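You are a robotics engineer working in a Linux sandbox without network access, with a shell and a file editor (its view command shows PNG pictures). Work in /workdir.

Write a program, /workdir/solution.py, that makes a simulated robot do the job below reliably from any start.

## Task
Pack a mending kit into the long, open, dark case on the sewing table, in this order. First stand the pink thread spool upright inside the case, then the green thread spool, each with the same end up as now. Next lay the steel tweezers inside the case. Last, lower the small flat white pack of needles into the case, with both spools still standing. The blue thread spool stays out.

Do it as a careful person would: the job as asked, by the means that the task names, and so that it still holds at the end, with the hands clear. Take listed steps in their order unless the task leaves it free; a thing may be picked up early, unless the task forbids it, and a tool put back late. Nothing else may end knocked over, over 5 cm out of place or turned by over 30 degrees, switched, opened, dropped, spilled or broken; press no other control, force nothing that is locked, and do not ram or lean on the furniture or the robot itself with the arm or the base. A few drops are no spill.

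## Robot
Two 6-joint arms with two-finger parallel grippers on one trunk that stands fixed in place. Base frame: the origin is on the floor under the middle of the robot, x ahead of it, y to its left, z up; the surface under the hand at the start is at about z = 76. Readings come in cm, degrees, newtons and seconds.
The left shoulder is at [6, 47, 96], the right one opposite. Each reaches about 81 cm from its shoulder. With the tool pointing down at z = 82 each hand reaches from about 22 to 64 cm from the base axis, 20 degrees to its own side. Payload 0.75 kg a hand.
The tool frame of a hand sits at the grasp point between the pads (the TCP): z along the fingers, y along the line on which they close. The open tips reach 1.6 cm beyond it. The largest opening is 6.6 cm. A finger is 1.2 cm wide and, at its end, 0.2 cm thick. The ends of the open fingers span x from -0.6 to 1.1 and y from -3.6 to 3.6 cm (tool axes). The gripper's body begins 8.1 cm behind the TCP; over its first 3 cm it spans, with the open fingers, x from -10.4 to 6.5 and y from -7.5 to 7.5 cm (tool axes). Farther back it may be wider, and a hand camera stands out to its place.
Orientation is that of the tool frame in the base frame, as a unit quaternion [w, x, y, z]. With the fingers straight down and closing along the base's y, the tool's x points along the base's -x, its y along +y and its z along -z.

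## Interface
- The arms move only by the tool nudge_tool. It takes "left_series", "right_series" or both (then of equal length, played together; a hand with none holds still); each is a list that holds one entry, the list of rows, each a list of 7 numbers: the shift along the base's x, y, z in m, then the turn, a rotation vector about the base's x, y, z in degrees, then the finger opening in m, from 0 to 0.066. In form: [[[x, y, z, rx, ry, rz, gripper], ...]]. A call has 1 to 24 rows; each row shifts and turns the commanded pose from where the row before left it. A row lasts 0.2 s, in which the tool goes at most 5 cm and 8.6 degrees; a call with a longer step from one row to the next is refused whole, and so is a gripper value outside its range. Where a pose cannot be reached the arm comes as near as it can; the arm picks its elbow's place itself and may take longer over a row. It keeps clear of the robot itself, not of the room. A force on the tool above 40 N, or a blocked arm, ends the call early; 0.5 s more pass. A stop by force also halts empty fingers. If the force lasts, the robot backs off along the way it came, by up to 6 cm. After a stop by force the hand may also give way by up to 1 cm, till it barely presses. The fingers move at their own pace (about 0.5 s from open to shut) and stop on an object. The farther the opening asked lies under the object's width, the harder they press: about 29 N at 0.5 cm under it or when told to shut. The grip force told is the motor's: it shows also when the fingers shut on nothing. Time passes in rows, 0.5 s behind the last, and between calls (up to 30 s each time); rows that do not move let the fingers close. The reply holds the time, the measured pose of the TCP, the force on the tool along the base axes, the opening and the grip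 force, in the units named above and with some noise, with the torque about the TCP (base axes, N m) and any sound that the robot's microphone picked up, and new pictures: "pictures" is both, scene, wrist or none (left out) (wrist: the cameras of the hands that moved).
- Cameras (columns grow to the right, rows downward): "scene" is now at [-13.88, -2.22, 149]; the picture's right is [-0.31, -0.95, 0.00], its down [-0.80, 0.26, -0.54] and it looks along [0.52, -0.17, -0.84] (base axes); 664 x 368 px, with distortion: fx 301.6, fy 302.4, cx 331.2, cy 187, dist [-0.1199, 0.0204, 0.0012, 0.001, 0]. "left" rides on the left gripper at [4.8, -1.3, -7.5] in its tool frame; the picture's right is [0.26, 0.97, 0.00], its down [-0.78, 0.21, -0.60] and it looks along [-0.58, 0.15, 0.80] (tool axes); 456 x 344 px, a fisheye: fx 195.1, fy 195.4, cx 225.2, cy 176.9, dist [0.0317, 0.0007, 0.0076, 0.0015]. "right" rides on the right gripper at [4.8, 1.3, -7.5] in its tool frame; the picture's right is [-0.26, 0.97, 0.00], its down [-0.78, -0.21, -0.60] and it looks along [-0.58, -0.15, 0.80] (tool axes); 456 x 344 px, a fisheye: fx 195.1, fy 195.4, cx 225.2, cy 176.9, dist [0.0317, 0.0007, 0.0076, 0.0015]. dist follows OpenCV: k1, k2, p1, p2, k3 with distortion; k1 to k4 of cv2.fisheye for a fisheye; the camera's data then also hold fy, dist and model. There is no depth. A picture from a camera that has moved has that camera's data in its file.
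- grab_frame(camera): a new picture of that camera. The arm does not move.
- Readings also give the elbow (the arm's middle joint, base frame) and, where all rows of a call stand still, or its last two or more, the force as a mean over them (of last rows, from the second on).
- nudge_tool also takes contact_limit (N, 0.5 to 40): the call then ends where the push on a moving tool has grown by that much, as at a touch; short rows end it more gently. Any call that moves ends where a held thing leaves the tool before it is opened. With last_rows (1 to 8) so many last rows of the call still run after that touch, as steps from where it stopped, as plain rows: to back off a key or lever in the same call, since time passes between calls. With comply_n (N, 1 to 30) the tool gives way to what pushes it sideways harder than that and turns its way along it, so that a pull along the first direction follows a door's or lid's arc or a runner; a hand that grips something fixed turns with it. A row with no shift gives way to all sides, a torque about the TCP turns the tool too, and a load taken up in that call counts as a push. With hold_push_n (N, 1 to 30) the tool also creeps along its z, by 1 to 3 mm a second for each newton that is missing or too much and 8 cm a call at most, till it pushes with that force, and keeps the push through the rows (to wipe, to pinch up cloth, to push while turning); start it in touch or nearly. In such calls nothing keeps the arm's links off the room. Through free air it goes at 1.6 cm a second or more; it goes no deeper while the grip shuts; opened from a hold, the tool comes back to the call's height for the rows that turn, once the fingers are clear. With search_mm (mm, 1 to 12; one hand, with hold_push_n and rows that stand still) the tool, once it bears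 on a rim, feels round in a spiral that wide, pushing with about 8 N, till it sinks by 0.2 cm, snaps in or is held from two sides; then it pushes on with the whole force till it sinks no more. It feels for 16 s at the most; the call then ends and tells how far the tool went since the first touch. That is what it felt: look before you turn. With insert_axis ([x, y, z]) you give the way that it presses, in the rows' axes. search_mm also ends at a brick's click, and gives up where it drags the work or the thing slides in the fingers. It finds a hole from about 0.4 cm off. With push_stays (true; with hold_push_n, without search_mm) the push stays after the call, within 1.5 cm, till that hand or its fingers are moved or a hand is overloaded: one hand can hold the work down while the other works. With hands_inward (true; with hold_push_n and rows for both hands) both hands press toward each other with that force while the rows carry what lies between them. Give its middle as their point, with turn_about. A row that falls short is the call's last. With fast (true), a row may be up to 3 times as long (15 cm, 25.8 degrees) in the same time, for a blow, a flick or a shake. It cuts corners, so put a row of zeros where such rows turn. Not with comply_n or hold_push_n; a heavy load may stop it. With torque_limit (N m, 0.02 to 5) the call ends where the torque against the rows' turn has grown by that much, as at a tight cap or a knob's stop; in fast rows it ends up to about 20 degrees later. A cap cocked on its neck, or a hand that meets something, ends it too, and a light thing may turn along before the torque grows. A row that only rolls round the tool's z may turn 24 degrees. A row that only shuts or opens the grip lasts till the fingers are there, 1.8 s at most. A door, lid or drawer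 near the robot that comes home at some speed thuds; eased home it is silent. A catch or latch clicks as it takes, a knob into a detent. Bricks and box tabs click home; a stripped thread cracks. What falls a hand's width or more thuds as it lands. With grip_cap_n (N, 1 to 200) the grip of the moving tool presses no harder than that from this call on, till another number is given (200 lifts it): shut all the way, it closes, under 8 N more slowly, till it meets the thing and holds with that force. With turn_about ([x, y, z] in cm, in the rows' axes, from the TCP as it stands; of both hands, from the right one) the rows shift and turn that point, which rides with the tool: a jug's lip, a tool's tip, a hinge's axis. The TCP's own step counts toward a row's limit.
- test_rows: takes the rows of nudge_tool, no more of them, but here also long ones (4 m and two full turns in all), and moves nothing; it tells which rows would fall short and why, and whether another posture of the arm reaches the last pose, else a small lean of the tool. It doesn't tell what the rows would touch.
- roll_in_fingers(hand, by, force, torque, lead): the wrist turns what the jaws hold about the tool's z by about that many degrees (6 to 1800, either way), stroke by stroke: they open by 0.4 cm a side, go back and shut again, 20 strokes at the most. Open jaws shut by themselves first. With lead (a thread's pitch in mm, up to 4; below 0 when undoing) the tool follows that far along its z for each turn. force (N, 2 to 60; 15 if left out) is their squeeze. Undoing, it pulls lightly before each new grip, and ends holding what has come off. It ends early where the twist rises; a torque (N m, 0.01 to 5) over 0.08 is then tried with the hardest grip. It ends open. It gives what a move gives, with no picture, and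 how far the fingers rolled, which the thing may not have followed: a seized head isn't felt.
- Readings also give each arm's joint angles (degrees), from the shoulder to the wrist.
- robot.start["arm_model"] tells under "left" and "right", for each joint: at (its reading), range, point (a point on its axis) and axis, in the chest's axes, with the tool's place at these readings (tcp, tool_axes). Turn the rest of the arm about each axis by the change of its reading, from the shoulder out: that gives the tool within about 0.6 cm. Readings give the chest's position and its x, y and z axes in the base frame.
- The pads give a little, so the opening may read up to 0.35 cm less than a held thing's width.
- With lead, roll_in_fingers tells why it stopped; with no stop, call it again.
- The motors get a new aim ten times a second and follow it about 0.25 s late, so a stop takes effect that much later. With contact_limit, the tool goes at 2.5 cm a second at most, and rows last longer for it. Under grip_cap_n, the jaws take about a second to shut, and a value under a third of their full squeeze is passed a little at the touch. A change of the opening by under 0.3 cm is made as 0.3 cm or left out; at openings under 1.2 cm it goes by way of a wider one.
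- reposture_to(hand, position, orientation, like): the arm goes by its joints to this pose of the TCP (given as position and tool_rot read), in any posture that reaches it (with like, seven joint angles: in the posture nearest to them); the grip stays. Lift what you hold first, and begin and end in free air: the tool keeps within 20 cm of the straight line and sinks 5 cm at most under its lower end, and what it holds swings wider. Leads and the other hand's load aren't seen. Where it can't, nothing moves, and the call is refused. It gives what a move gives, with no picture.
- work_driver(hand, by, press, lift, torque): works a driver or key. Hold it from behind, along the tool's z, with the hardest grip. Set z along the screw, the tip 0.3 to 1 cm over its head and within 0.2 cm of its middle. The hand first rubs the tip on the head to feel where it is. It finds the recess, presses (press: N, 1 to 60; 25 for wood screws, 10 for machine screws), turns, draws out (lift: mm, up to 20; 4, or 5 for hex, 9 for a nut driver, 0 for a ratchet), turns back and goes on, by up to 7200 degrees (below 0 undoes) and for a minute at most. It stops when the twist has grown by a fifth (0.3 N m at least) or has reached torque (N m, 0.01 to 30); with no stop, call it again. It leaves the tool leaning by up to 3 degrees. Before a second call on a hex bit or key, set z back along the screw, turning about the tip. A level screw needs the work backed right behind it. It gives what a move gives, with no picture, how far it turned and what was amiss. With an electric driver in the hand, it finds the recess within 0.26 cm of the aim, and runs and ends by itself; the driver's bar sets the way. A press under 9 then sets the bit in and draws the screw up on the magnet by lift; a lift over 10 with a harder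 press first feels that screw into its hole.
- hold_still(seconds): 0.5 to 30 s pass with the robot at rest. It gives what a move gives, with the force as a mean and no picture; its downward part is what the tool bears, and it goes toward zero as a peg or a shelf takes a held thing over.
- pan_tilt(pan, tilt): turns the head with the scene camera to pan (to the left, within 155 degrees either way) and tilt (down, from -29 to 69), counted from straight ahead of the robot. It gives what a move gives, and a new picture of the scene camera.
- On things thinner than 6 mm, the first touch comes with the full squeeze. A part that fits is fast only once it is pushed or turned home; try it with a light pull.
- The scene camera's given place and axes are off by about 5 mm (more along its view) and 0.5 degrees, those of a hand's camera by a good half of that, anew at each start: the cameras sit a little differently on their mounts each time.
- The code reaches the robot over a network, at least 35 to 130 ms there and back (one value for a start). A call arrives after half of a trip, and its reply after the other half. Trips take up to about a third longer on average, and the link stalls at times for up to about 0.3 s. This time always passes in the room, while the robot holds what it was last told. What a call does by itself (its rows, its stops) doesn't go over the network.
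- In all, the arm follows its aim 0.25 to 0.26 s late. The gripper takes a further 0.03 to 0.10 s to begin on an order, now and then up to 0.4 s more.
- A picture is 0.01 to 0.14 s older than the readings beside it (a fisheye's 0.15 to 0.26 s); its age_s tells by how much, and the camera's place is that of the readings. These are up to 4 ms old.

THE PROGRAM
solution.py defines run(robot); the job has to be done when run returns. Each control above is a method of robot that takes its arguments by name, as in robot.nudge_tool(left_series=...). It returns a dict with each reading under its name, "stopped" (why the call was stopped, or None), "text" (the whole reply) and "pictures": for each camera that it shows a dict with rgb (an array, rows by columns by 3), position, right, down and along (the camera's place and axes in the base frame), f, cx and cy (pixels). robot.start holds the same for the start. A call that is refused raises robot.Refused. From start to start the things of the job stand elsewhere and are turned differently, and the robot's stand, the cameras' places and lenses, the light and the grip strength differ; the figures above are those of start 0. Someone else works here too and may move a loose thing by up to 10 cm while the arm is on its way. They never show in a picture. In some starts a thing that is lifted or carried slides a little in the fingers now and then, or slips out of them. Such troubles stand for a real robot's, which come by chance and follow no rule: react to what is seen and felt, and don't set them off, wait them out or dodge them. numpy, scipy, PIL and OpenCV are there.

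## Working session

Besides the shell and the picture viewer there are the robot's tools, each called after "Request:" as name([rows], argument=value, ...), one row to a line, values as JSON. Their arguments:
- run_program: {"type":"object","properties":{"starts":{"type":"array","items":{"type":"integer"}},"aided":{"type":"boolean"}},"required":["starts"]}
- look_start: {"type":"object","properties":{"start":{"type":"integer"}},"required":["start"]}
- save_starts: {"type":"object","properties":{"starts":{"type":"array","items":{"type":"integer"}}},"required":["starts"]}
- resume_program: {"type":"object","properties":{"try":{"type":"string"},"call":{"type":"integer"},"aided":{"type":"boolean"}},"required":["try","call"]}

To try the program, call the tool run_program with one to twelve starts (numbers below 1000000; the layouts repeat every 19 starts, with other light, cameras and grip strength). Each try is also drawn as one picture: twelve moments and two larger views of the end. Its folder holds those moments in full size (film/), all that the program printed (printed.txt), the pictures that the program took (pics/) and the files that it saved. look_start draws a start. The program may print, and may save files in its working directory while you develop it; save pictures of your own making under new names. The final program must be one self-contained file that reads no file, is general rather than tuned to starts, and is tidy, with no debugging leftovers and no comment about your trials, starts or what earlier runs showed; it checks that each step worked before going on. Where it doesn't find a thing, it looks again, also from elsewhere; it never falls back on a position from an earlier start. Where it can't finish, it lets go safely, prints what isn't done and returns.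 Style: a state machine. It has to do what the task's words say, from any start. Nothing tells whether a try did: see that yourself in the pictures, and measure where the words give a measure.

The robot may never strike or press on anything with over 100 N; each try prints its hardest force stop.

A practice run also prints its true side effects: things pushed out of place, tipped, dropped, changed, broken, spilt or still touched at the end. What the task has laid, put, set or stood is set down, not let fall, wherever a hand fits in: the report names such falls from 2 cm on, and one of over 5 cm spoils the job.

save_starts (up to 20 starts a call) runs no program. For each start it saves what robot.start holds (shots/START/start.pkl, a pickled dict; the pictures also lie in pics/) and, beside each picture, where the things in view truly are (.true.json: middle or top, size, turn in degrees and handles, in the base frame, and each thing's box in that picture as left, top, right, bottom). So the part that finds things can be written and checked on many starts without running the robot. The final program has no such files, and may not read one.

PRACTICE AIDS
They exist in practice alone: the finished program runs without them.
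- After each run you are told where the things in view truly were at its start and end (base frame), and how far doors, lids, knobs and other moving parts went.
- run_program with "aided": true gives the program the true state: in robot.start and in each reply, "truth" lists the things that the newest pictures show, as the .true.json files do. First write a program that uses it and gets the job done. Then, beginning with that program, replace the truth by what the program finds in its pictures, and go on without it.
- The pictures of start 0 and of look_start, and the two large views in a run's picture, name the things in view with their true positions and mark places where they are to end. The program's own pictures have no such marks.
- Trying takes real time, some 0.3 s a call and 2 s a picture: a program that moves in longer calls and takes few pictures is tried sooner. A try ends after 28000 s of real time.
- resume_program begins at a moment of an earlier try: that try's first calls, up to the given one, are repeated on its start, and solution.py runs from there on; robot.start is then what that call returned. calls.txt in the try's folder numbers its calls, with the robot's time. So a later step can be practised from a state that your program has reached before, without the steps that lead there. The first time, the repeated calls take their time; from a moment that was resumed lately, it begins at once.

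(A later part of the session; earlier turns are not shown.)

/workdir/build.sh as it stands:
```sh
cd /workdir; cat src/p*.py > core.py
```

```bash
cd /workdir && sed -n 361,700p src/p3_see.py
```

```text
        if name in SPOOLS:
            frames = frames @ self.facing(name, frames)
        showing = view.showing(outline, frames)
        steps = np.moveaxis(view.steps(outline, frames, name in ('fingers', self.held)), -1, 0)
        hidden = ~showing
        if len(screens):
            camera = self.cameras(view, states[:1])[0]
            hidden |= blocked(camera[:3, 3], placed(camera @ frames, outline[:, POINT]), screens)
        steps = np.where(hidden, np.float32('nan'), np.ascontiguousarray(steps))
        tints = outline[:, TINT].T[:, None].astype(np.float32)
        if name == 'tweezers':
            # Steel may look lighter or darker than what it lies on, but it does so on both of its sides.
            # Where it glares, it loses its warm tint.
            lighter = steps.mean(0)
            glare = (lighter > 0.1) & (np.sum(tints * steps, 0) < 0)
            tints = tints * ~glare + np.sign(lighter[:, ::2] + lighter[:, 1::2]).repeat(2, 1) / 0.9
        return np.clip(np.sum(tints * steps, 0), -1, 1), showing, tints

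    def score(self, view, name, states, poses=None, screens=()):
        """How well a thing matches, up to 1. What is mostly hidden cannot match well."""
        contrasts, showing, _ = self.match(view, name, states, poses, screens)
        seen = ~np.isnan(contrasts)
        if name in ORDER + SPOOLS:
            contrasts = np.fmin(contrasts[:, ::2], contrasts[:, 1::2]).repeat(2, 1)
        share = seen.sum(1) / np.maximum(showing.sum(1), 1)
        return np.where(seen, contrasts, 0).sum(1) / np.maximum(seen.sum(1), 1) * discount(name, share)

    def eye(self, view, state):
        return self.cameras(view, state[None])[0, :3, 3]

    def in_range(self, view, state, poses, slant=2.2):
        """Whether each place on the table is near enough, and not seen at too flat an angle."""
        x, y, height = self.eye(view, state) - TABLE * UP
        return np.hypot(np.linalg.norm(poses[..., :2] - [x, y], axis=-1), height) < min(view.range, slant * height)

    def share_in_view(self, view, name, state):
        if name in SIZE and name != 'case' and not self.in_range(view, state, self.pose(name), 5 if name in SPOOLS else 2.5):
            return 0.
        contrasts, showing, _ = self.match(view, name, state[None], None, self.screens(name))
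        return np.sum(~np.isnan(contrasts)) / max(showing.sum(), 1)

    def align(self, view, state, key, names):
        """The state with one camera's errors changed so that these things match best."""
        slot = SLOTS[key]
        root = np.linalg.cholesky(self.cov[slot, slot]).T

        def score(draws):
            states = np.tile(state, (len(draws), 1))
            states[:, slot] += draws @ root
            return sum((2 if name == 'case' else 1) * self.score(view, name, states) for name in names) \
                - 0.01 * np.sum(draws ** 2, 1)

        aligned = state.copy()
        aligned[slot] += climb(score, self.rng.normal(0, 1.2, (4000, 6)), 0.3 * np.eye(6), self.rng, 7)[0] @ root
        return aligned

    def candidates(self, view, name, state, centre, radius):
        """A grid of poses on the table, within the radius and the camera's range."""
        along, across, turning = STRIDES[name]
        offsets = grid(np.arange(-radius, radius, along), np.arange(-radius, radius, across), [0])
        offsets = offsets[np.linalg.norm(offsets, axis=1) < radius]
        x0, x1, y0, y1 = FREE_TOP
        for yaw in np.arange(0, 180, turning):
            points = from_frame((*centre[:2], yaw), offsets)
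            x, y, _ = to_frame(self.pose('machine'), points).T
            poses = points[self.in_range(view, state, points) & (x > x0) & (x < x1) & (y > y0) & (y < y1)] + yaw * UP
            yield from np.array_split(poses, len(poses) // 20000 + 1) if len(poses) else ()

    def knob_candidates(self, view, state):
        """Poses of the machine that put its knob on something red."""
        points = grid(np.arange(20, 120, 0.6), np.arange(-110, 110, 0.6), KNOB[2:])
        pixels = view.project(placed(np.linalg.inv(self.cameras(view, state[None])), points))
        redness = np.concatenate([view.colours(part)[0] for part in np.array_split(pixels, 4, 1)]) @ (WARM + BLUE / 3)
        points = points[np.argsort(-np.nan_to_num(redness))[:500]]
        for yaw in np.arange(0, 360, STRIDES['machine'][2]):
            yield (points - turn(2, yaw) @ KNOB) * [1, 1, 0] + yaw * UP

    def free(self, name, poses):
        """Whether the thing could be at these poses, for the machine and the other things."""
        others = fixed_solids(self.pose('machine'))
        if name != 'case':
            others += [thing_solid(other, self.pose(other), TABLE) for other in self.loose([name, 'tweezers'])]
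            others += case_walls(self.pose('case'), WALL) if 'case' in self.known else []
        spine = grid(np.linspace(-0.4, 0.4, 13) * (SIZE[name][0] - SIZE[name][1]) * (name != 'case'), [0], [0.3])
        return clearance(np.moveaxis(placed(self.frames(name, poses), spine), 0, -1), others) > 0.2

    def search(self, view, name, state, batches, expected=False, thorough=True):
        """The pose that matches best, from the best of the batches, and its score.

        If the thing is expected here, a pose that would be a surprise has to match better.
        """
        def score(poses):
            scores = self.score(view, name, state[None], poses, screens)
            if name == 'machine':
                return scores
            if expected:
                return scores - 0.2 * np.minimum(self.surprise(view, name, state, poses), 1) ** 2
            return scores - ~self.free(name, poses)

        screens, starts = self.screens(name), []
        for poses in batches:
            starts.append(poses[np.argsort(-self.score(view, name, state[None], poses))[:600 if name in SPOOLS else 40]])
        if not starts:
            return None, 0.
        starts = np.vstack(starts)
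        steps = np.diag([0.25, 0.25, 3.]) * (1.5 if name == 'case' else 1)
        pose, best = climb(score, starts, steps, self.rng)
        if name != 'tweezers' or not thorough:
            return pose, best
        # Their sides match nearly as well when they are shifted along, or turned end for end.
        shifted = from_frame(pose, grid(np.arange(-3, 3.1, 0.2), [0], pose[2] + np.array([0, 180])))
        return climb(score, shifted, steps / 3, self.rng)

    def locate(self, view, name, state, wanted):
        """Where a thing is in the picture, or None: first where it should be, then round about."""
        expected = self.pose(name)
        if name == self.held:
            self.loosen(name, (0.2, 0.2, 3))
            pose, score = self.search(view, name, state, [expected + self.rng.normal(size=(1500, 3)) * [0.5, 0.5, 8]], True)
            self.debug(name, 1, pose, score, pose, 0)
            return pose if score > REFUTED else None
        if name not in self.known:
            pose, score = self.search(view, name, state, self.knob_candidates(view, state) if name == 'machine' else
                                      self.candidates(view, name, state, self.pose('machine'), 62))
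            self.debug(name, 'new', pose, score)
            return pose if score > DISCOVERED else None
        share = self.share_in_view(view, name, state)
        if share < (0.1 if name == 'case' else 0.25):
            return None
        draws = expected + self.rng.normal(size=(400, 3)) * [0.4, 0.4, 2]
        near, near_score = self.search(view, name, state, [draws], True, share > 0.9)
        quality = near_score / discount(name, share)
        far, far_score = near, 0
        if quality < 0.85 and share > 0.45 and (wanted or name == 'case' or name in SPOOLS and share > 0.7) and name != 'machine':
            far, far_score = self.search(view, name, state, self.candidates(view, name, state, expected, 12))
        self.debug(name, share, near, near_score, far, far_score)
        if far_score > max(DISCOVERED, quality + 0.12 + 0.8 * (1 - share) * (name == 'tweezers')):
            return far
        if quality > CONFIRMED and (near_score > 0.3 or name == 'case'):
            return near
        if quality < REFUTED:
            self.missed.add(name)
        return None

    def debug(self, *a):
        pass

    # Updates

    def reset(self, name, pose, spread):
        slot = SLOTS[name]
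        self.cov[slot], self.cov[:, slot] = 0, 0
        self.cov[slot, slot], self.mean[slot] = np.diag(np.square(spread)), pose
        self.known.add(name)

    def loosen(self, key, spread):
        self.cov[SLOTS[key], SLOTS[key]] += np.diag(np.square(spread))

    def age(self, arm):
        """Forget an arm's slack by as much as the arm has travelled."""
        slot, keep = SLOTS[arm.hand, 'slack'], np.exp((self.travelled[arm.hand] - arm.travelled - 0.5) / 30)
        self.travelled[arm.hand] = arm.travelled
        self.mean[slot] *= keep
        self.cov[slot] *= keep
        self.cov[:, slot] *= keep
        self.loosen((arm.hand, 'slack'), SLACK * np.sqrt(1 - keep ** 2))

    def around(self, state):
        """The state, and a small step from it along each unknown."""
        return state + 0.05 * np.eye(len(state) + 1, len(state), -1)

    def surprise(self, view, name, state, poses):
        """How far each pose lies from the expected one, for the camera. Over 1 means that the thing has moved."""
        def ends(frames):
            return placed(frames, points).transpose(1, 0, 2).reshape(len(frames), 6)

        length, _, height = SIZE[name]
        points = [[0, 0, 0], [0, 0, height]] if name in SPOOLS else [[-length / 2, 0, 0], [length / 2, 0, 0]]
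        yaw = self.pose(name)[2]
        poses = np.c_[poses[:, :2], yaw + wrap(poses[:, 2] - yaw, 180)]
        expected = ends(self.relative(view, name, self.around(self.mean)))
        gaps = ends(self.relative(view, name, state[None], poses)) - expected[0]
        slopes = (expected[1:] - expected[0]) / 0.05
        noise = (0.5 if name in ('case', 'tweezers') else 0.3) + 0.002 * np.linalg.norm(expected[0])
        spread = np.linalg.cholesky(slopes.T @ self.cov @ slopes + noise ** 2 * np.eye(6))
        return np.linalg.norm(np.linalg.solve(spread, gaps.T), axis=0) / 3.5

    def measure(self, view, name, state, reach):
        """The edges of a thing within reach (cm, but no less than two pixels) of where the state puts them."""
        outline = finger_outline(view.opening) if name == 'fingers' else OUTLINES[name].copy()
        frame = self.relative(view, name, state[None])[0]
        contrasts, _, tints = self.match(view, name, state[None], None, self.screens(name))
        outline[:, TINT] = tints[:, 0].T
        outline = outline[~np.isnan(contrasts[0])]
        outline[:, :TINT] = outline[:, :TINT] @ self.facing(name, frame[None])[0, :3, :3].T
        if not len(outline):
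            return (np.zeros((0, 3)),) * 3
        scale = view.lens['f'] / np.linalg.norm(placed(frame[None], outline[:, POINT]), axis=0).mean()
        pixels = np.ceil(max(2, reach * scale * (3 if name == 'case' else 1)))
        return view.edges(outline, frame, pixels, name in ('fingers', self.held))

    def fit(self, view, names, state):
        """Update the filter with the edges of these things, starting from a state that nearly fits them."""
        for reach, tolerance in ((0.35, 6), (0.25, 3), (0.15, 2), (0.1, 1.5)):
            found = {name: self.measure(view, name, state, reach) for name in names}
            found = {name: edges for name, edges in found.items() if len(edges[0]) > 3}
            if not found:
                return
            for _ in range(3):
                rows = []
                for name, (points, pixels, normals) in found.items():
                    seen = placed(self.relative(view, name, self.around(state)), points)
                    misses = np.sum((view.project(seen) - pixels) * normals, -1)
                    blur = np.hypot(0.7, (0.15 if name == 'machine' else 0.04) * view.lens['f'] / np.linalg.norm(seen[:, 0], axis=0))
                    weights = 1 / np.hypot(blur, misses[0] / tolerance)
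                    block = np.c_[(misses[1:] - misses[0]).T / 0.05, misses[0]] * weights[:, None]
                    # All edges of a thing may lie too far out or in by the same half pixel or so.
                    total = weights @ weights
                    rows.append(block - np.outer(weights, weights @ block) / total * (1 - (1 + 0.4 * total) ** -0.5))
                slopes, misses = np.vstack(rows)[:, :-1], np.vstack(rows)[:, -1]
                gain = np.linalg.solve(slopes @ self.cov @ slopes.T + np.eye(len(misses)), slopes @ self.cov).T
                state = self.mean + gain @ (slopes @ (state - self.mean) - misses)
        cov = self.cov - gain @ slopes @ self.cov
        self.mean, self.cov = state, (cov + cov.T) / 2

    def fit_mount(self, view):
        """Fit a hand camera's mount to the fingers, if that explains more of their edges than any fit before."""
        def agreeing():
            frame = self.relative(view, 'fingers', self.mean[None])
            points, pixels, normals = view.edges(finger_outline(view.opening), frame[0], 2, True)
            return np.sum(np.abs(np.sum((view.project(placed(frame, points))[0] - pixels) * normals, 1)) < 1)

        mount, before = (view.hand, 'mount'), (self.mean, self.cov.copy())
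        needed = max(agreeing() + 3, self.finger_edges[view.hand])
        if self.finger_edges[view.hand] > FEW_EDGES:
            self.loosen(mount, (0.2, 0.2, 0.2, 0, 0, 0))
        self.fit(view, ['fingers'], self.align(view, self.mean, mount, ['fingers']))
        if agreeing() > needed:
            self.finger_edges[view.hand] = agreeing()
        else:
            self.mean, self.cov = before

    def prepare(self, picture, arm):
        """The view of a picture. A hand camera's mount is fitted to the fingers, which are then left out."""
        view = View(picture, arm)
        if not arm:
            self.loosen('scene', (0.05, 0.05, 0.05, 0.1, 0.1, 0.1))
            return view
        self.age(arm)
        if self.holder is not arm and arm.opening > 2:
            self.fit_mount(view)
        levels = finger_points(arm.opening).reshape(-1, 2, 5, 3)
        hulls = [levels[k:k + 2, side].reshape(-1, 3) for k in range(len(levels) - 1) for side in (0, 1)]
        view.cover(self.relative(view, 'fingers', self.mean[None])[0], hulls)
        return view

    def look(self, picture, arm=None, wanted=()):
        """Take in a picture, with a wider search for the wanted things. Returns the things that it shows."""
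        view = self.prepare(picture, arm)
        state, seen, self.missed = self.mean.copy(), [], set()
        if arm:
            anchors = [name for name in ['case'] + self.loose() if name in self.known]
            if self.unsure(arm) and anchors:
                state = self.align(view, state, (arm.hand, 'joints'), anchors)
        for name in ('machine', 'case', 'green', 'blue', 'pink', 'pack', 'tweezers'):
            if name == 'machine' and arm or name != 'machine' and 'machine' not in self.known \
                    or name == self.held and (arm is not self.holder or name == 'tweezers') or name not in (*self.known, *wanted):
                continue
            pose = self.locate(view, name, state, name in wanted)
            if pose is None:
                continue
            if name in self.known:
                half_turns = 180 * round((pose[2] - self.pose(name)[2]) / 180)
                if name == 'tweezers':
                    self.mean[SLOTS[name]][2] += half_turns
                else:
                    pose[2] -= half_turns
            if name not in self.known or name not in ('machine', self.held) and self.surprise(view, name, state, pose[None]) > 1:
                if name == 'tweezers' and (name not in self.known or np.linalg.norm((pose - self.pose(name))[:2]) > 2.5):
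                    self.glimpse = self.eye(view, state)[:2]
                self.moved(name, pose, state)
            state[SLOTS[name]] = pose
            seen.append(name)
        self.fit(view, seen, state)
        for name in seen:
            self.loosen(name, np.linalg.norm(self.relative(view, name, self.mean[None])[0, :3, 3]) * np.array([0.003, 0.003, 0.01]) * (name != 'machine'))
        # A lamp's reflection can look like the tweezers, but it does not stay put when the camera moves.
        if 'tweezers' in seen and self.glimpse is not None:
            if np.linalg.norm(self.eye(view, self.mean)[:2] - self.glimpse) < 6:
                seen.remove('tweezers')
            else:
                self.glimpse = None
        return seen

    def moved(self, name, pose, state):
        """A thing is at a new place. What is in the case goes with it."""
        self.debug(name, 'MOVED', pose - self.pose(name) if name in self.known else None)
        for other in self.loose() if name == 'case' else ():
            if self.in_case(other):
                x, y, _ = from_frame(pose, to_frame(self.pose('case'), self.pose(other)))
                state[SLOTS[other]] = x, y, self.pose(other)[2] + pose[2] - self.pose('case')[2]
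                self.reset(other, state[SLOTS[other]], (1, 1, 5))
        self.reset(name, pose, SPREADS[name])

    def take(self, name, arm):
        """The arm has gripped the thing."""
        self.age(arm)
        tool = self.tools(arm.hand, arm.joints, self.mean[None])[0]
        frame = np.linalg.inv(tool) @ self.frames(name, self.pose(name)[None])[0]
        tilt = np.degrees(np.arctan2(-frame[0, 2], -frame[2, 2]))
        self.held, self.holder, self.heading = name, arm, 180 * (frame[1, 1] < 0)
        self.reset(name, (frame[0, 3], frame[2, 3], tilt), (0.3, 0.3, 3))

    def release(self):
        """The held thing is no longer in the fingers: it is to be looked for under them."""
        self.age(self.holder)
        self.reset(self.held, self.carried()[[X, Y, YAW]], (0.4, 0.4, 5))
        self.held = self.holder = None
        self.loosen('case', (0.15, 0.15, 0.5))
```

```bash
cd /workdir && cat src/p4_arm.py src/p5_job.py
```

```text
# ----------------------------------------------------------------------------------- moving an arm

# Friction makes each joint trail its aim by about this much, on the side it came from.
PLAY = np.array([0.08, 1.0, 0.22, 0.08, 0.12, 0.1])
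MAX_ROWS = 24


class Setback(Exception):
    """A step did not go as planned."""


class Arm:
    """Moves one arm along joint paths, and leads each joint by its play so that it really gets there."""

    def __init__(self, robot, hand):
        self.robot, self.hand = robot, hand
        self.signs = np.array([-1, 1, 1, -1, 1, -1]) if hand == 'left' else np.ones(6)
        self.grip = FULL_OPEN
        self.position, self.travelled = np.array(robot.start[f'{hand}_position'], float), 0.
        self.read(robot.start)
        self.mount = np.linalg.inv(frame_of(self.position, self.axes)) @ camera_frame(robot.start['pictures'][hand])
        self.aim, self.side, self.offset = self.joints, np.zeros(6), np.zeros(6)

    def read(self, reply):
        w, x, y, z = reply[f'{self.hand}_tool_rot']
        position = np.array(reply[f'{self.hand}_position'], float)
        self.travelled += np.linalg.norm(position - self.position)
        self.position, self.axes = position, Rotation.from_quat([x, y, z, w]).as_matrix()
        angles = np.delete(reply[f'{self.hand}_joint angles'], 2) * self.signs - [0, 0, 90, 0, 0, 0]
        self.joints = inverse(self.hand, self.position, self.axes, angles)
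        self.opening = reply[f'{self.hand}_opening']

    def checked(self, reply, still=False):
        """Take in a reply. A stop of an arm that stands still comes from the friction in its joints."""
        self.read(reply)
        if reply['stopped'] or 'short by' in reply['text']:
            self.aim = None
            if not still:
                raise Setback(f'the {self.hand} arm was ' + ('stopped' if reply['stopped'] else 'short of reach'))
        return reply

    def reposture(self, joints):
        """Go by the joints. This also makes the commanded pose known, after a call that ended early."""
        aim = joints + self.offset
        position, axes = forward(self.hand, aim)
        x, y, z, w = Rotation.from_matrix(axes).as_quat().tolist()
        like = np.insert((aim + [0, 0, 90, 0, 0, 0]) * self.signs, 2, 0)
        self.side = np.clip((joints - self.joints) / 2, -1, 1)
        self.checked(self.robot.reposture_to(hand=self.hand, position=position.tolist(),
                                             orientation=[w, x, y, z], like=like.tolist()))
        self.aim = aim
        self.offset = np.clip(aim - self.joints - PLAY * self.side, -3, 3)

    def send(self, rows, **options):
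        series = [[[*map(float, row), self.grip / 100] for row in rows]]
        return self.checked(self.robot.nudge_tool(**{f'{self.hand}_series': series}, **options), not rows.any())

    def follow(self, path, step):
        """Go through the joint angles of the path, at most step cm a row."""
        if self.aim is None:
            self.reposture(self.joints)
        aims, last = [self.aim], self.joints
        for joints in path:
            self.side = np.clip(self.side + (joints - last) / 0.08, -1, 1)
            aims.append(joints + self.offset + PLAY * self.side)
            last = joints
        aims = np.vstack([aims[0]] + [joint_line(a, b, 0.25) for a, b in zip(aims, aims[1:])])
        shifts, turns = self.steps(aims)
        lengths = np.maximum(np.linalg.norm(shifts, axis=1) / step, np.linalg.norm(turns, axis=1) / 7)
        lengths = np.r_[0, np.cumsum(lengths + 1e-9)]
        marks = np.linspace(0, lengths[-1], int(lengths[-1]) + 2)
        shifts, turns = self.steps(np.stack([np.interp(marks, lengths, angles) for angles in aims.T], 1))
        rows = np.vstack([np.c_[shifts / 100, turns], np.zeros(6)])
        self.aim = aims[-1]
        for k in range(0, len(rows), MAX_ROWS):
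            self.send(rows[k:k + MAX_ROWS])
        trust = 1. if len(rows) > 5 else 0.7
        self.offset += trust * (np.clip(self.aim - self.joints - PLAY * self.side, -3, 3) - self.offset)

    def steps(self, joints):
        positions, axes = forward(self.hand, joints)
        return np.diff(positions, axis=0), spin_of(axes[1:] @ np.swapaxes(axes[:-1], -1, -2))

    def travel(self, route):
        """Go along the corners of a route. Rows cannot lead the wrist through its straight posture."""
        path = []
        for start, end in zip(route, route[1:]):
            if min(start[4], end[4]) < 10 and max(start[4], end[4]) > -10:
                if path:
                    self.follow(np.vstack(path), 3.5)
                path = []
                self.reposture(end)
            else:
                path.append(joint_line(start, end))
        if path:
            self.follow(np.vstack(path), 3.5)

    def slide_to(self, joints, step):
        """Take the tool in a straight line to where these joint readings have it."""
        position, axes = forward(self.hand, joints)
        share = np.linspace(0, 1, int(np.linalg.norm(position - self.position) / 1.5) + 2)[1:, None]
        between = Rotation.from_rotvec(share * spin_of(axes @ self.axes.T), degrees=True).as_matrix() @ self.axes
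        self.follow(inverse(self.hand, self.position + share * (position - self.position), between, self.joints), step)

    def set_grip(self, opening, **options):
        self.grip = float(np.clip(opening, 0, FULL_OPEN))
        for _ in range(4):
            if not self.send(np.zeros((3, 6)), **options)['stopped']:
                return
        raise Setback(f'the {self.hand} fingers were stopped')

    def picture(self):
        return self.send(np.zeros((1, 6)), pictures='wrist')['pictures'][self.hand]



# ------------------------------------------------------------------------------------------ the job

MAX_ATTEMPTS = 40      # grasps and recoveries in all
SQUEEZE = 22
# Where the head looks for the machine, as (pan, tilt).
GLANCES = ((0, 50), (35, 42), (-35, 42), (0, 35), (70, 42), (-70, 42))
# The middle of the free part of the table, and points that together cover the table, in the machine's frame.
WORK_AREA = np.array([-6., -20, TABLE])
LOOKOUTS = np.vstack([grid((-14, 0, 13), (-9, -27, -45), [TABLE + 1]), grid([-14], (10, 28, 45), [TABLE + 1])])


class Job:
    """The state machine. Each state does one step, checks it, and returns the next state."""

    def __init__(self, robot):
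        self.robot = robot
        self.rng = np.random.default_rng(0)
        self.world = World(self.rng)
        self.arms = {hand: Arm(robot, hand) for hand in HANDS}
        self.rest = {hand: self.rest_posture(arm) for hand, arm in self.arms.items()}
        self.first_views = [(robot.start['pictures'][hand], Arm(robot, hand)) for hand in HANDS]
        self.packed = []
        self.doubted = set()            # things that have to be seen before the work goes on
        self.eyes = []                  # where the hand cameras have looked from
        self.arm = self.name = None     # the arm at work, and the thing it works on
        self.pick = self.place = None   # the planned holds
        self.case_then = None           # where the case stood when the place was planned
        self.way = None                 # the hold on whose way out the tool is

    def run(self):
        state, attempts = self.survey, 0
        while state:
            attempts += state in (self.approach, self.recover)
            try:
                state = state() if attempts <= MAX_ATTEMPTS else self.give_up()
            except (Setback, self.robot.Refused) as trouble:
                print(f'Setback: {trouble}')
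                state = self.recover

    # States

    def survey(self):
        """Look over the table from the head, with the arms out of the way."""
        for arm in self.arms.values():
            self.park(arm)
        for pan, tilt in GLANCES:
            if 'machine' not in self.world.known:
                self.glance(pan, tilt, ['machine'])
        if 'machine' not in self.world.known:
            raise Setback('cannot find the sewing table')
        x, y, z = from_frame(self.world.pose('machine'), WORK_AREA) - self.robot.start['pictures']['scene']['position']
        self.glance(*np.degrees([np.arctan2(y, x), np.arctan2(-z, np.hypot(x, y))]), SIZE)
        while self.first_views:
            self.world.look(*self.first_views.pop(), set(SIZE) - self.world.known)
        self.doubted |= {'case', *ORDER} - self.world.known
        if self.world.glimpse is not None:
            self.doubted.add('tweezers')
        return self.calibrate

    def calibrate(self):
        """Let each hand's camera see known things, till it is clear how its tool truly stands."""
        for name in ('case', *ORDER):
            for arm in self.arms.values():
                if name in self.world.known and not self.world.held and self.world.unsure(arm):
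                    self.look_at(self.world.spot(name)[:3] + UP, [arm.hand])
        return self.search

    def search(self):
        """Look for what is in doubt with the hand cameras: where it should be, then all over the table."""
        for name in ('case', *ORDER):
            points = list(from_frame(self.world.pose('machine'), LOOKOUTS))
            if 'case' in self.world.known:
                points += list(from_frame(self.world.pose('case'), grid((-7, 7), [0], [FLOOR + 1])))
            last = self.world.pose(name)[:2] if self.world.pose(name).any() else points[0][:2]
            points.sort(key=lambda point: -np.linalg.norm(point[:2] - last))
            while not self.confirm(name):
                self.world.known.discard(name)
                if not points:
                    raise Setback(f'cannot find the {TITLE[name]}')
                self.look_at(points.pop())
        return self.replan if self.world.held else self.plan

    def plan(self):
        """Choose the hand, the grip and the place for the next thing."""
        self.packed = [name for name in self.packed if self.world.in_case(name)]
        names = [name for name in ORDER if name not in self.packed]
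        if not names:
            return self.finish
        self.name = names[0]
        grips = {}
        for k, name in enumerate(names):
            solids = self.world.solids(names[:k + 1], self.world.in_case(name))
            grips[name] = {(hand, tilt): entry for hand in HANDS for tilt, entry in
                           table_holds(name, hand, self.world.spot(name), solids, self.rng).items()}
        own = grips[self.name]
        if not own and self.world.in_case(self.name):
            self.packed.append(self.name)
            return self.plan
        if not own:
            raise Setback(f'no way to grip the {TITLE[self.name]}')
        costs = {name: self.grip_costs(found) for name, found in grips.items()}
        hand, self.place = self.choose(costs)
        grip = hand, self.place[TILT]
        if costs[self.name][grip] >= REGRASP_COST:
            grip, self.place = self.stopover({key: entry[0] for key, entry in own.items()}, grip)
        self.use(grip[0])
        self.pick = own[grip][1]
        return self.approach

    def approach(self):
        """Hover over the thing and look at it again."""
        self.arm.set_grip(pick_opening(self.name))
        self.hover(self.pick)
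        self.aim_at_thing()
        return self.descend

    def descend(self):
        """Come close to the thing and look once more."""
        self.move_along(self.pick, first_leg(self.name) + 1.5)
        self.aim_at_thing()
        return self.grasp

    def grasp(self):
        """Take the thing and lift it."""
        self.move_along(self.pick, first_leg(self.name), tolerance=0.2)
        self.move_along(self.pick, 0, tolerance=0.2)
        self.arm.set_grip(0, grip_cap_n=SQUEEZE)
        self.check_grip()
        self.world.take(self.name, self.arm)
        self.withdraw()
        self.check_grip()
        return self.carry

    def carry(self):
        """Hover over the place, and look at it and at the thing in the fingers."""
        self.hover(self.place)
        self.aim_at_place()
        return self.lower

    def replan(self):
        """Choose another place for the thing in the hand: in the case, or else on the table."""
        costs = {name: self.grip_costs({}) for name in ORDER if name not in self.packed}
        costs[self.name] = {(self.arm.hand, self.world.held_tilt()): 0.}
        try:
            self.place = self.choose(costs)[1]
        except Setback:
            self.place = self.table_place()
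        return self.carry

    def lower(self):
        """Bring the thing close to its support and look once more."""
        self.move_along(self.place, HOVER - 1, tolerance=0.2)
        self.move_along(self.place, 4., tolerance=0.25)
        self.aim_at_place()
        return self.set_down

    def set_down(self):
        """Let the thing touch, open the fingers and draw them out."""
        self.move_along(self.place, 1., tolerance=0.2)
        self.move_along(self.place, -0.1, tolerance=0.25)
        self.check_grip()
        self.arm.set_grip(self.opening_at(self.place))
        self.world.release()
        if self.place[Z] > TABLE:
            self.packed.append(self.name)
        self.doubted |= {self.name, *self.packed}
        self.withdraw()
        return self.inspect

    def inspect(self):
        """See that the thing is where it was put, and that all that was packed before is still in place."""
        if not self.world.held:
            self.arm.set_grip(FULL_OPEN)
        self.look()
        return self.search

    def finish(self):
        for arm in self.arms.values():
            self.park(arm)
        print('The kit is packed.')

    def recover(self):
        """Get the tool clear after a setback, and go on from what is known now."""
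        if self.world.held and not self.gripping():
            self.world.release()
            self.doubted |= set(self.packed)
        if self.name:
            self.doubted |= {'case', self.name} - {self.world.held}
            if not self.world.held and self.way is not None:
                self.arm.set_grip(self.opening_at(self.way))
            self.withdraw()
        return self.inspect if self.arm and self.world.known >= self.doubted else self.survey

    def give_up(self):
        """Put down what is in the hand, get clear, and tell what is not done."""
        try:
            self.withdraw()
            if self.world.held and self.gripping():
                self.place = self.table_place()
                self.hover(self.place)
                self.set_down()
            for arm in self.arms.values():
                arm.set_grip(FULL_OPEN)
                self.park(arm)
        except (Setback, self.robot.Refused) as trouble:
            print(f'Could not get clear: {trouble}')
        undone = [TITLE[name] for name in ORDER if name not in self.packed or name in self.doubted]
        print('Not packed, or not seen to be: ' + (', '.join(undone) or 'nothing'))

    # Planning

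    @staticmethod
    def grip_costs(grips):
        """What each hand and tilt costs beyond the best grip. Any can be had by way of a second grasp."""
        least = min([cost for cost, _ in grips.values()], default=0)
        return {(hand, tilt): min(grips.get((hand, tilt), [np.inf])[0] - least, REGRASP_COST)
                for hand in HANDS for tilt in TILTS}

    def choose(self, grip_costs):
        """The hand and the hold in the case for the first of these things, with room for the others."""
        choices, hands = {}, []
        self.case_then = self.world.pose('case')
        solids = self.world.solids(list(grip_costs), open_case=True)
        for name, costs in grip_costs.items():
            found = []
            for hand in sorted({hand for hand, _ in costs}):
                by_tilt = {tilt: cost for (other, tilt), cost in costs.items() if other == hand}
                found.append(case_holds(name, hand, self.case_then, solids, by_tilt, self.rng, self.world.foot(name)))
                hands += [hand] * len(found[-1][1]) * (name == self.name)
            choices[name] = tuple(np.concatenate(part) for part in zip(*found))
        if not hands:
            raise Setback(f'no room in the case for the {TITLE[self.name]}')
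        k = choose_place(choices, self.rng)
        return hands[k], choices[self.name][0][k]

    def stopover(self, grips, wanted):
        """The grip and the place on the table from which the thing can be taken with the wanted grip."""
        solids = self.world.solids([self.name])
        spots = table_spots(self.name, self.world.pose('machine'), solids, self.world.pose(self.name))
        grip, place = plan_regrasp(self.name, grips, wanted, spots, solids, self.rng)
        if grip is None:
            raise Setback(f'no place on the table to take the {TITLE[self.name]} anew')
        return grip, place

    def table_place(self):
        """A hold that puts the held thing on the table, as near as may be."""
        solids, tilts = self.world.solids(), np.array([self.world.held_tilt()])
        for spot in table_spots(self.name, self.world.pose('machine'), solids, self.arm.position):
            found = table_holds(self.name, self.arm.hand, spot, solids, self.rng, tilts, self.world.foot(self.name), 0)
            for cost, hold in found.values():
                if cost < REGRASP_COST:
                    return hold
        raise Setback(f'no place on the table for the {TITLE[self.name]}')

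    def opening_at(self, hold):
        return release_opening(self.name) if hold[Z] > TABLE else pick_opening(self.name)

    # Moving

    @staticmethod
    def rest_posture(arm):
        """Raised and drawn in, and turned outward so that the head sees the table."""
        outward = np.sign(SHOULDER[arm.hand][1])
        waist = outward * max(outward * arm.joints[0], 15)
        position = SHOULDER[arm.hand] + turn(2, waist) @ [18, 0, 20]
        return inverse(arm.hand, position, tool_axes(waist, 0))

    def park(self, arm):
        rest = self.rest[arm.hand]
        if np.abs(arm.joints - rest).max() < 8:
            return
        if 'machine' in self.world.known:
            self.travel(arm, rest)
        else:
            arm.reposture(arm.joints)
            arm.travel([arm.joints, np.r_[arm.joints[0], rest[1:5], arm.joints[5]], rest])

    def use(self, hand):
        """Work with this hand from now on, with the other one out of the way."""
        if self.arm and self.arm.hand != hand:
            self.park(self.arm)
        self.arm = self.arms[hand]

    def travel(self, arm, goal):
        offsets = self.world.offsets(arm.hand)
        route = plan_route(arm.hand, arm.joints + offsets, goal, arm.opening, self.world.solids(),
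                           self.world.load(), self.rng)
        if route is None:
            raise Setback(f'no free way for the {arm.hand} arm')
        self.way = None
        arm.travel(np.array(route) - offsets)

    def posture(self, hold, back, like):
        """The true joint angles at which the tool is so far back from a hold."""
        pose = hold_pose(self.name, self.arm.hand, hold, back, self.world.foot(self.name))
        return self.world.joints_for(self.arm.hand, *pose, like)

    def reading(self, hold, back):
        return self.posture(hold, back, self.arm.joints) - self.world.offsets(self.arm.hand)

    def distance_to(self, joints):
        return np.linalg.norm(forward(self.arm.hand, joints)[0] - self.arm.position)

    def how_far_back(self, hold):
        return min(np.arange(0, HOVER, 0.15), key=lambda back: self.distance_to(self.reading(hold, back)))

    def hover(self, hold):
        self.travel(self.arm, self.posture(hold, HOVER, self.posture(hold, 0, None)))
        self.way = hold

    def move_along(self, hold, back, tolerance=None):
        """Move on a hold's way out; with a tolerance, go on till the readings agree."""
        self.way, corner, now = hold, first_leg(self.name), self.how_far_back(hold)
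        if min(back, now) + 0.3 < corner < max(back, now) - 0.3:
            self.arm.slide_to(self.reading(hold, corner), 1. if now < corner else 1.5)
        self.arm.slide_to(self.reading(hold, back), 1. if back < corner else 1.5)
        for _ in range(0 if tolerance is None else 3 if back > 0 else 1):
            goal = self.reading(hold, min(back, self.how_far_back(hold)))
            if self.distance_to(goal) < tolerance:
                break
            self.arm.slide_to(goal, 1.)

    def withdraw(self):
        if self.way is not None:
            self.move_along(self.way, HOVER)

    def gripping(self):
        return 0.5 * SIZE[self.name][1] < self.arm.opening < SIZE[self.name][1] + 0.4

    def check_grip(self):
        if not self.gripping():
            raise Setback(f'the {TITLE[self.name]} is not in the fingers')

    # Looking

    def glance(self, pan, tilt, wanted):
        reply = self.robot.pan_tilt(pan=float(pan), tilt=float(np.clip(tilt, 0, 68)))
        self.world.look(reply['pictures']['scene'], None, wanted)

    def look(self, *wanted):
        self.doubted -= set(self.world.look(self.arm.picture(), self.arm, self.doubted.union(wanted)))
        self.eyes.append(self.arm.position + self.arm.axes @ LENS)

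    def look_at(self, point, hands=HANDS):
        """Look at a point from a new place, if there is one within reach."""
        hands = sorted(hands, key=lambda hand: np.linalg.norm(SHOULDER[hand] - point) - 30 * (self.arms[hand] is self.arm))
        for arm in [self.arm] if self.world.held else [self.arms[hand] for hand in hands]:
            goal = vantage(arm.hand, arm.joints, point, arm.opening, self.world.solids(),
                           self.world.solids(open_case=True), self.world.load(), self.eyes[-3:], self.rng)
            if goal is not None:
                self.use(arm.hand)
                self.travel(arm, goal)
                return self.look()

    def confirm(self, name):
        """Whether a thing is beyond doubt, after looking at its place from up to three sides."""
        for _ in range(3):
            if name in self.doubted & self.world.known:
                self.look_at(self.world.spot(name)[:3] + UP)
        return name not in self.doubted

    def aim_at_thing(self):
        """Look, and bring the planned grasp up to date."""
        self.look(self.name)
        spot, hold, is_spool = self.world.spot(self.name), self.pick.copy(), self.name in SPOOLS
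        hold[:3] = spot[:3]
        hold[YAW] += 0 if is_spool else wrap(spot[3] - hold[YAW], 180)
        if self.name in self.world.missed or np.linalg.norm(hold[:2] - self.pick[:2]) > 3 \
                or abs(hold[YAW] - self.pick[YAW]) > 15:
            raise Setback(f'the {TITLE[self.name]} is not where it was')
        steps = np.array([0, 0, 0, 3 * is_spool, 0, 0, is_spool, 0.1, 0.15, 0.15])
        self.pick = self.refit(hold, steps, self.world.solids([self.name], self.world.in_case(self.name)))

    def aim_at_place(self):
        """Look, and bring the planned place up to date."""
        self.look()
        self.check_grip()
        in_case, is_flat = self.place[Z] > TABLE, self.name not in SPOOLS
        hold, case = self.place.copy(), self.world.pose('case')
        hold[TILT] = self.world.held_tilt()
        if in_case:
            hold[:3] = from_frame(case, to_frame(self.case_then, hold[:3]))
            hold[YAW] += case[2] - self.case_then[2]
        if in_case and 'case' in self.world.missed or np.linalg.norm(hold[:2] - self.place[:2]) > 2:
            raise Setback('the case is not where it was')
        steps = np.array([0.25, 0.25, 0.1 * is_flat * in_case, 2, 0, is_flat, is_flat, 0, 0, 0])
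        self.place, self.case_then = self.refit(hold, steps, self.world.solids(open_case=in_case)), case

    def refit(self, hold, steps, solids):
        hold = polish(self.name, self.arm.hand, hold, steps, self.opening_at(hold), solids, self.rng,
                      self.world.foot(self.name))
        if hold is None:
            raise Setback(f'there is too little room round the {TITLE[self.name]}')
        return hold


def run(robot):
    Job(robot).run()
```

```bash
cd /workdir && sh build.sh && cp solution.py v015.py && cp wrapper.py solution.py && cat wrapper.py devrun.py sm.sh
```

```text
import sys; sys.path.insert(0,'/workdir')
import devrun
def run(robot): devrun.run(robot)
import sys,pickle,time,traceback; sys.path.insert(0,'/workdir')
import numpy as np, core as C
np.set_printoptions(precision=1,suppress=True,linewidth=170,sign=' ')
class Log:
    def __init__(s,robot): s.r=robot; s.start=robot.start; s.Refused=robot.Refused; s.log=[('start',{},robot.start,{})]; s.job=None; s.tag=''; s.notes=[]
    def note(s,*a): s.notes.append(f'{len(s.log)-1:3d} '+' '.join(map(str,a)))
    def __getattr__(s,k):
        def f(**a):
            meta=dict(tag=s.tag,name=s.job and s.job.name,held=s.job and s.job.world.held)
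            try: r=getattr(s.r,k)(**a)
            except s.Refused as e: s.log.append((k,a,str(e),meta)); raise
            s.log.append((k,a,r,meta))
            for w in('sound','thud','click'):
                if w in r['text']: s.note('TEXT',[l for l in r['text'].split('\n') if w in l]); break
            return r
        return f
def traced(job,robot):
    robot.job=job; W=job.world; sc={}; ev=[]
    for n in 'survey calibrate search plan approach descend grasp carry replan lower set_down inspect finish recover give_up'.split():
        def mk(n,f):
            def g():
                robot.tag=n; t=time.process_time()
                try: o=f()
                except (C.Setback,robot.Refused) as e: robot.note('SETBACK in',n,e); raise
                a=job.arm
                if n in('plan','replan') and o!=job.finish: robot.note(f'{n} {job.name} {a.hand} pick',job.pick,'place',job.place,'%.0fs'%(time.process_time()-t))
                if n=='grasp': robot.note('opening',a.opening)
                if n=='lower': robot.note('place',job.place)
                return o
            return g
        setattr(job,n,mk(n,getattr(job,n)))
    def dbg(n,*a):
        if isinstance(a[0],str) and a[0]=='MOVED':
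            if a[1] is not None: ev.append(f'{n} MOVED {a[1]}')
        elif isinstance(a[0],str): sc[n]='n%.2f'%a[2]
        else: sc[n]='%.0f%% %.2f'%(100*a[0],a[2])+('/%.2f'%a[4] if a[4] else '')
    W.debug=dbg; look=W.look; robot.looks=[]
    def lk(pic,arm=None,wanted=()):
        sc.clear(); ev.clear(); t=time.process_time(); wanted=set(wanted); seen=look(pic,arm,wanted)
        i=max(k for k,l in enumerate(robot.log) if isinstance(l[2],dict) and any(p is pic for p in l[2].get('pictures',{}).values()))
        robot.looks.append(dict(i=i,n=len(robot.notes),tag=robot.tag,name=job.name,hand=arm and arm.hand,wanted=wanted,seen=seen,sc=dict(sc),ev=list(ev)+['MISSED %s'%W.missed]*bool(W.missed&{'case',job.name}),t=time.process_time()-t,
            mean=W.mean.copy(),cov=W.cov.copy(),known=set(W.known),held=W.held,heading=W.heading,holder=W.holder and (W.holder.hand,W.holder.joints.copy()),
            arm=arm and dict(hand=arm.hand,joints=arm.joints.copy(),opening=arm.opening,position=arm.position.copy(),axes=arm.axes.copy(),travelled=arm.travelled)))
        return seen
    W.look=lk
def run(robot):
    robot=Log(robot)
    try:
        job=C.Job(robot); traced(job,robot); job.run()
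    finally:
        pickle.dump(robot.log,open('log.pkl','wb')); pickle.dump((robot.notes,robot.looks),open('looks.pkl','wb'))
cd /workdir; for r in runs/$1_start*; do r=${r#runs/}; echo == $r; python rep.py $r | grep -E "SETBACK|MOVED|TILT|TEXT" | cut -c1-${2:-170}; done
```

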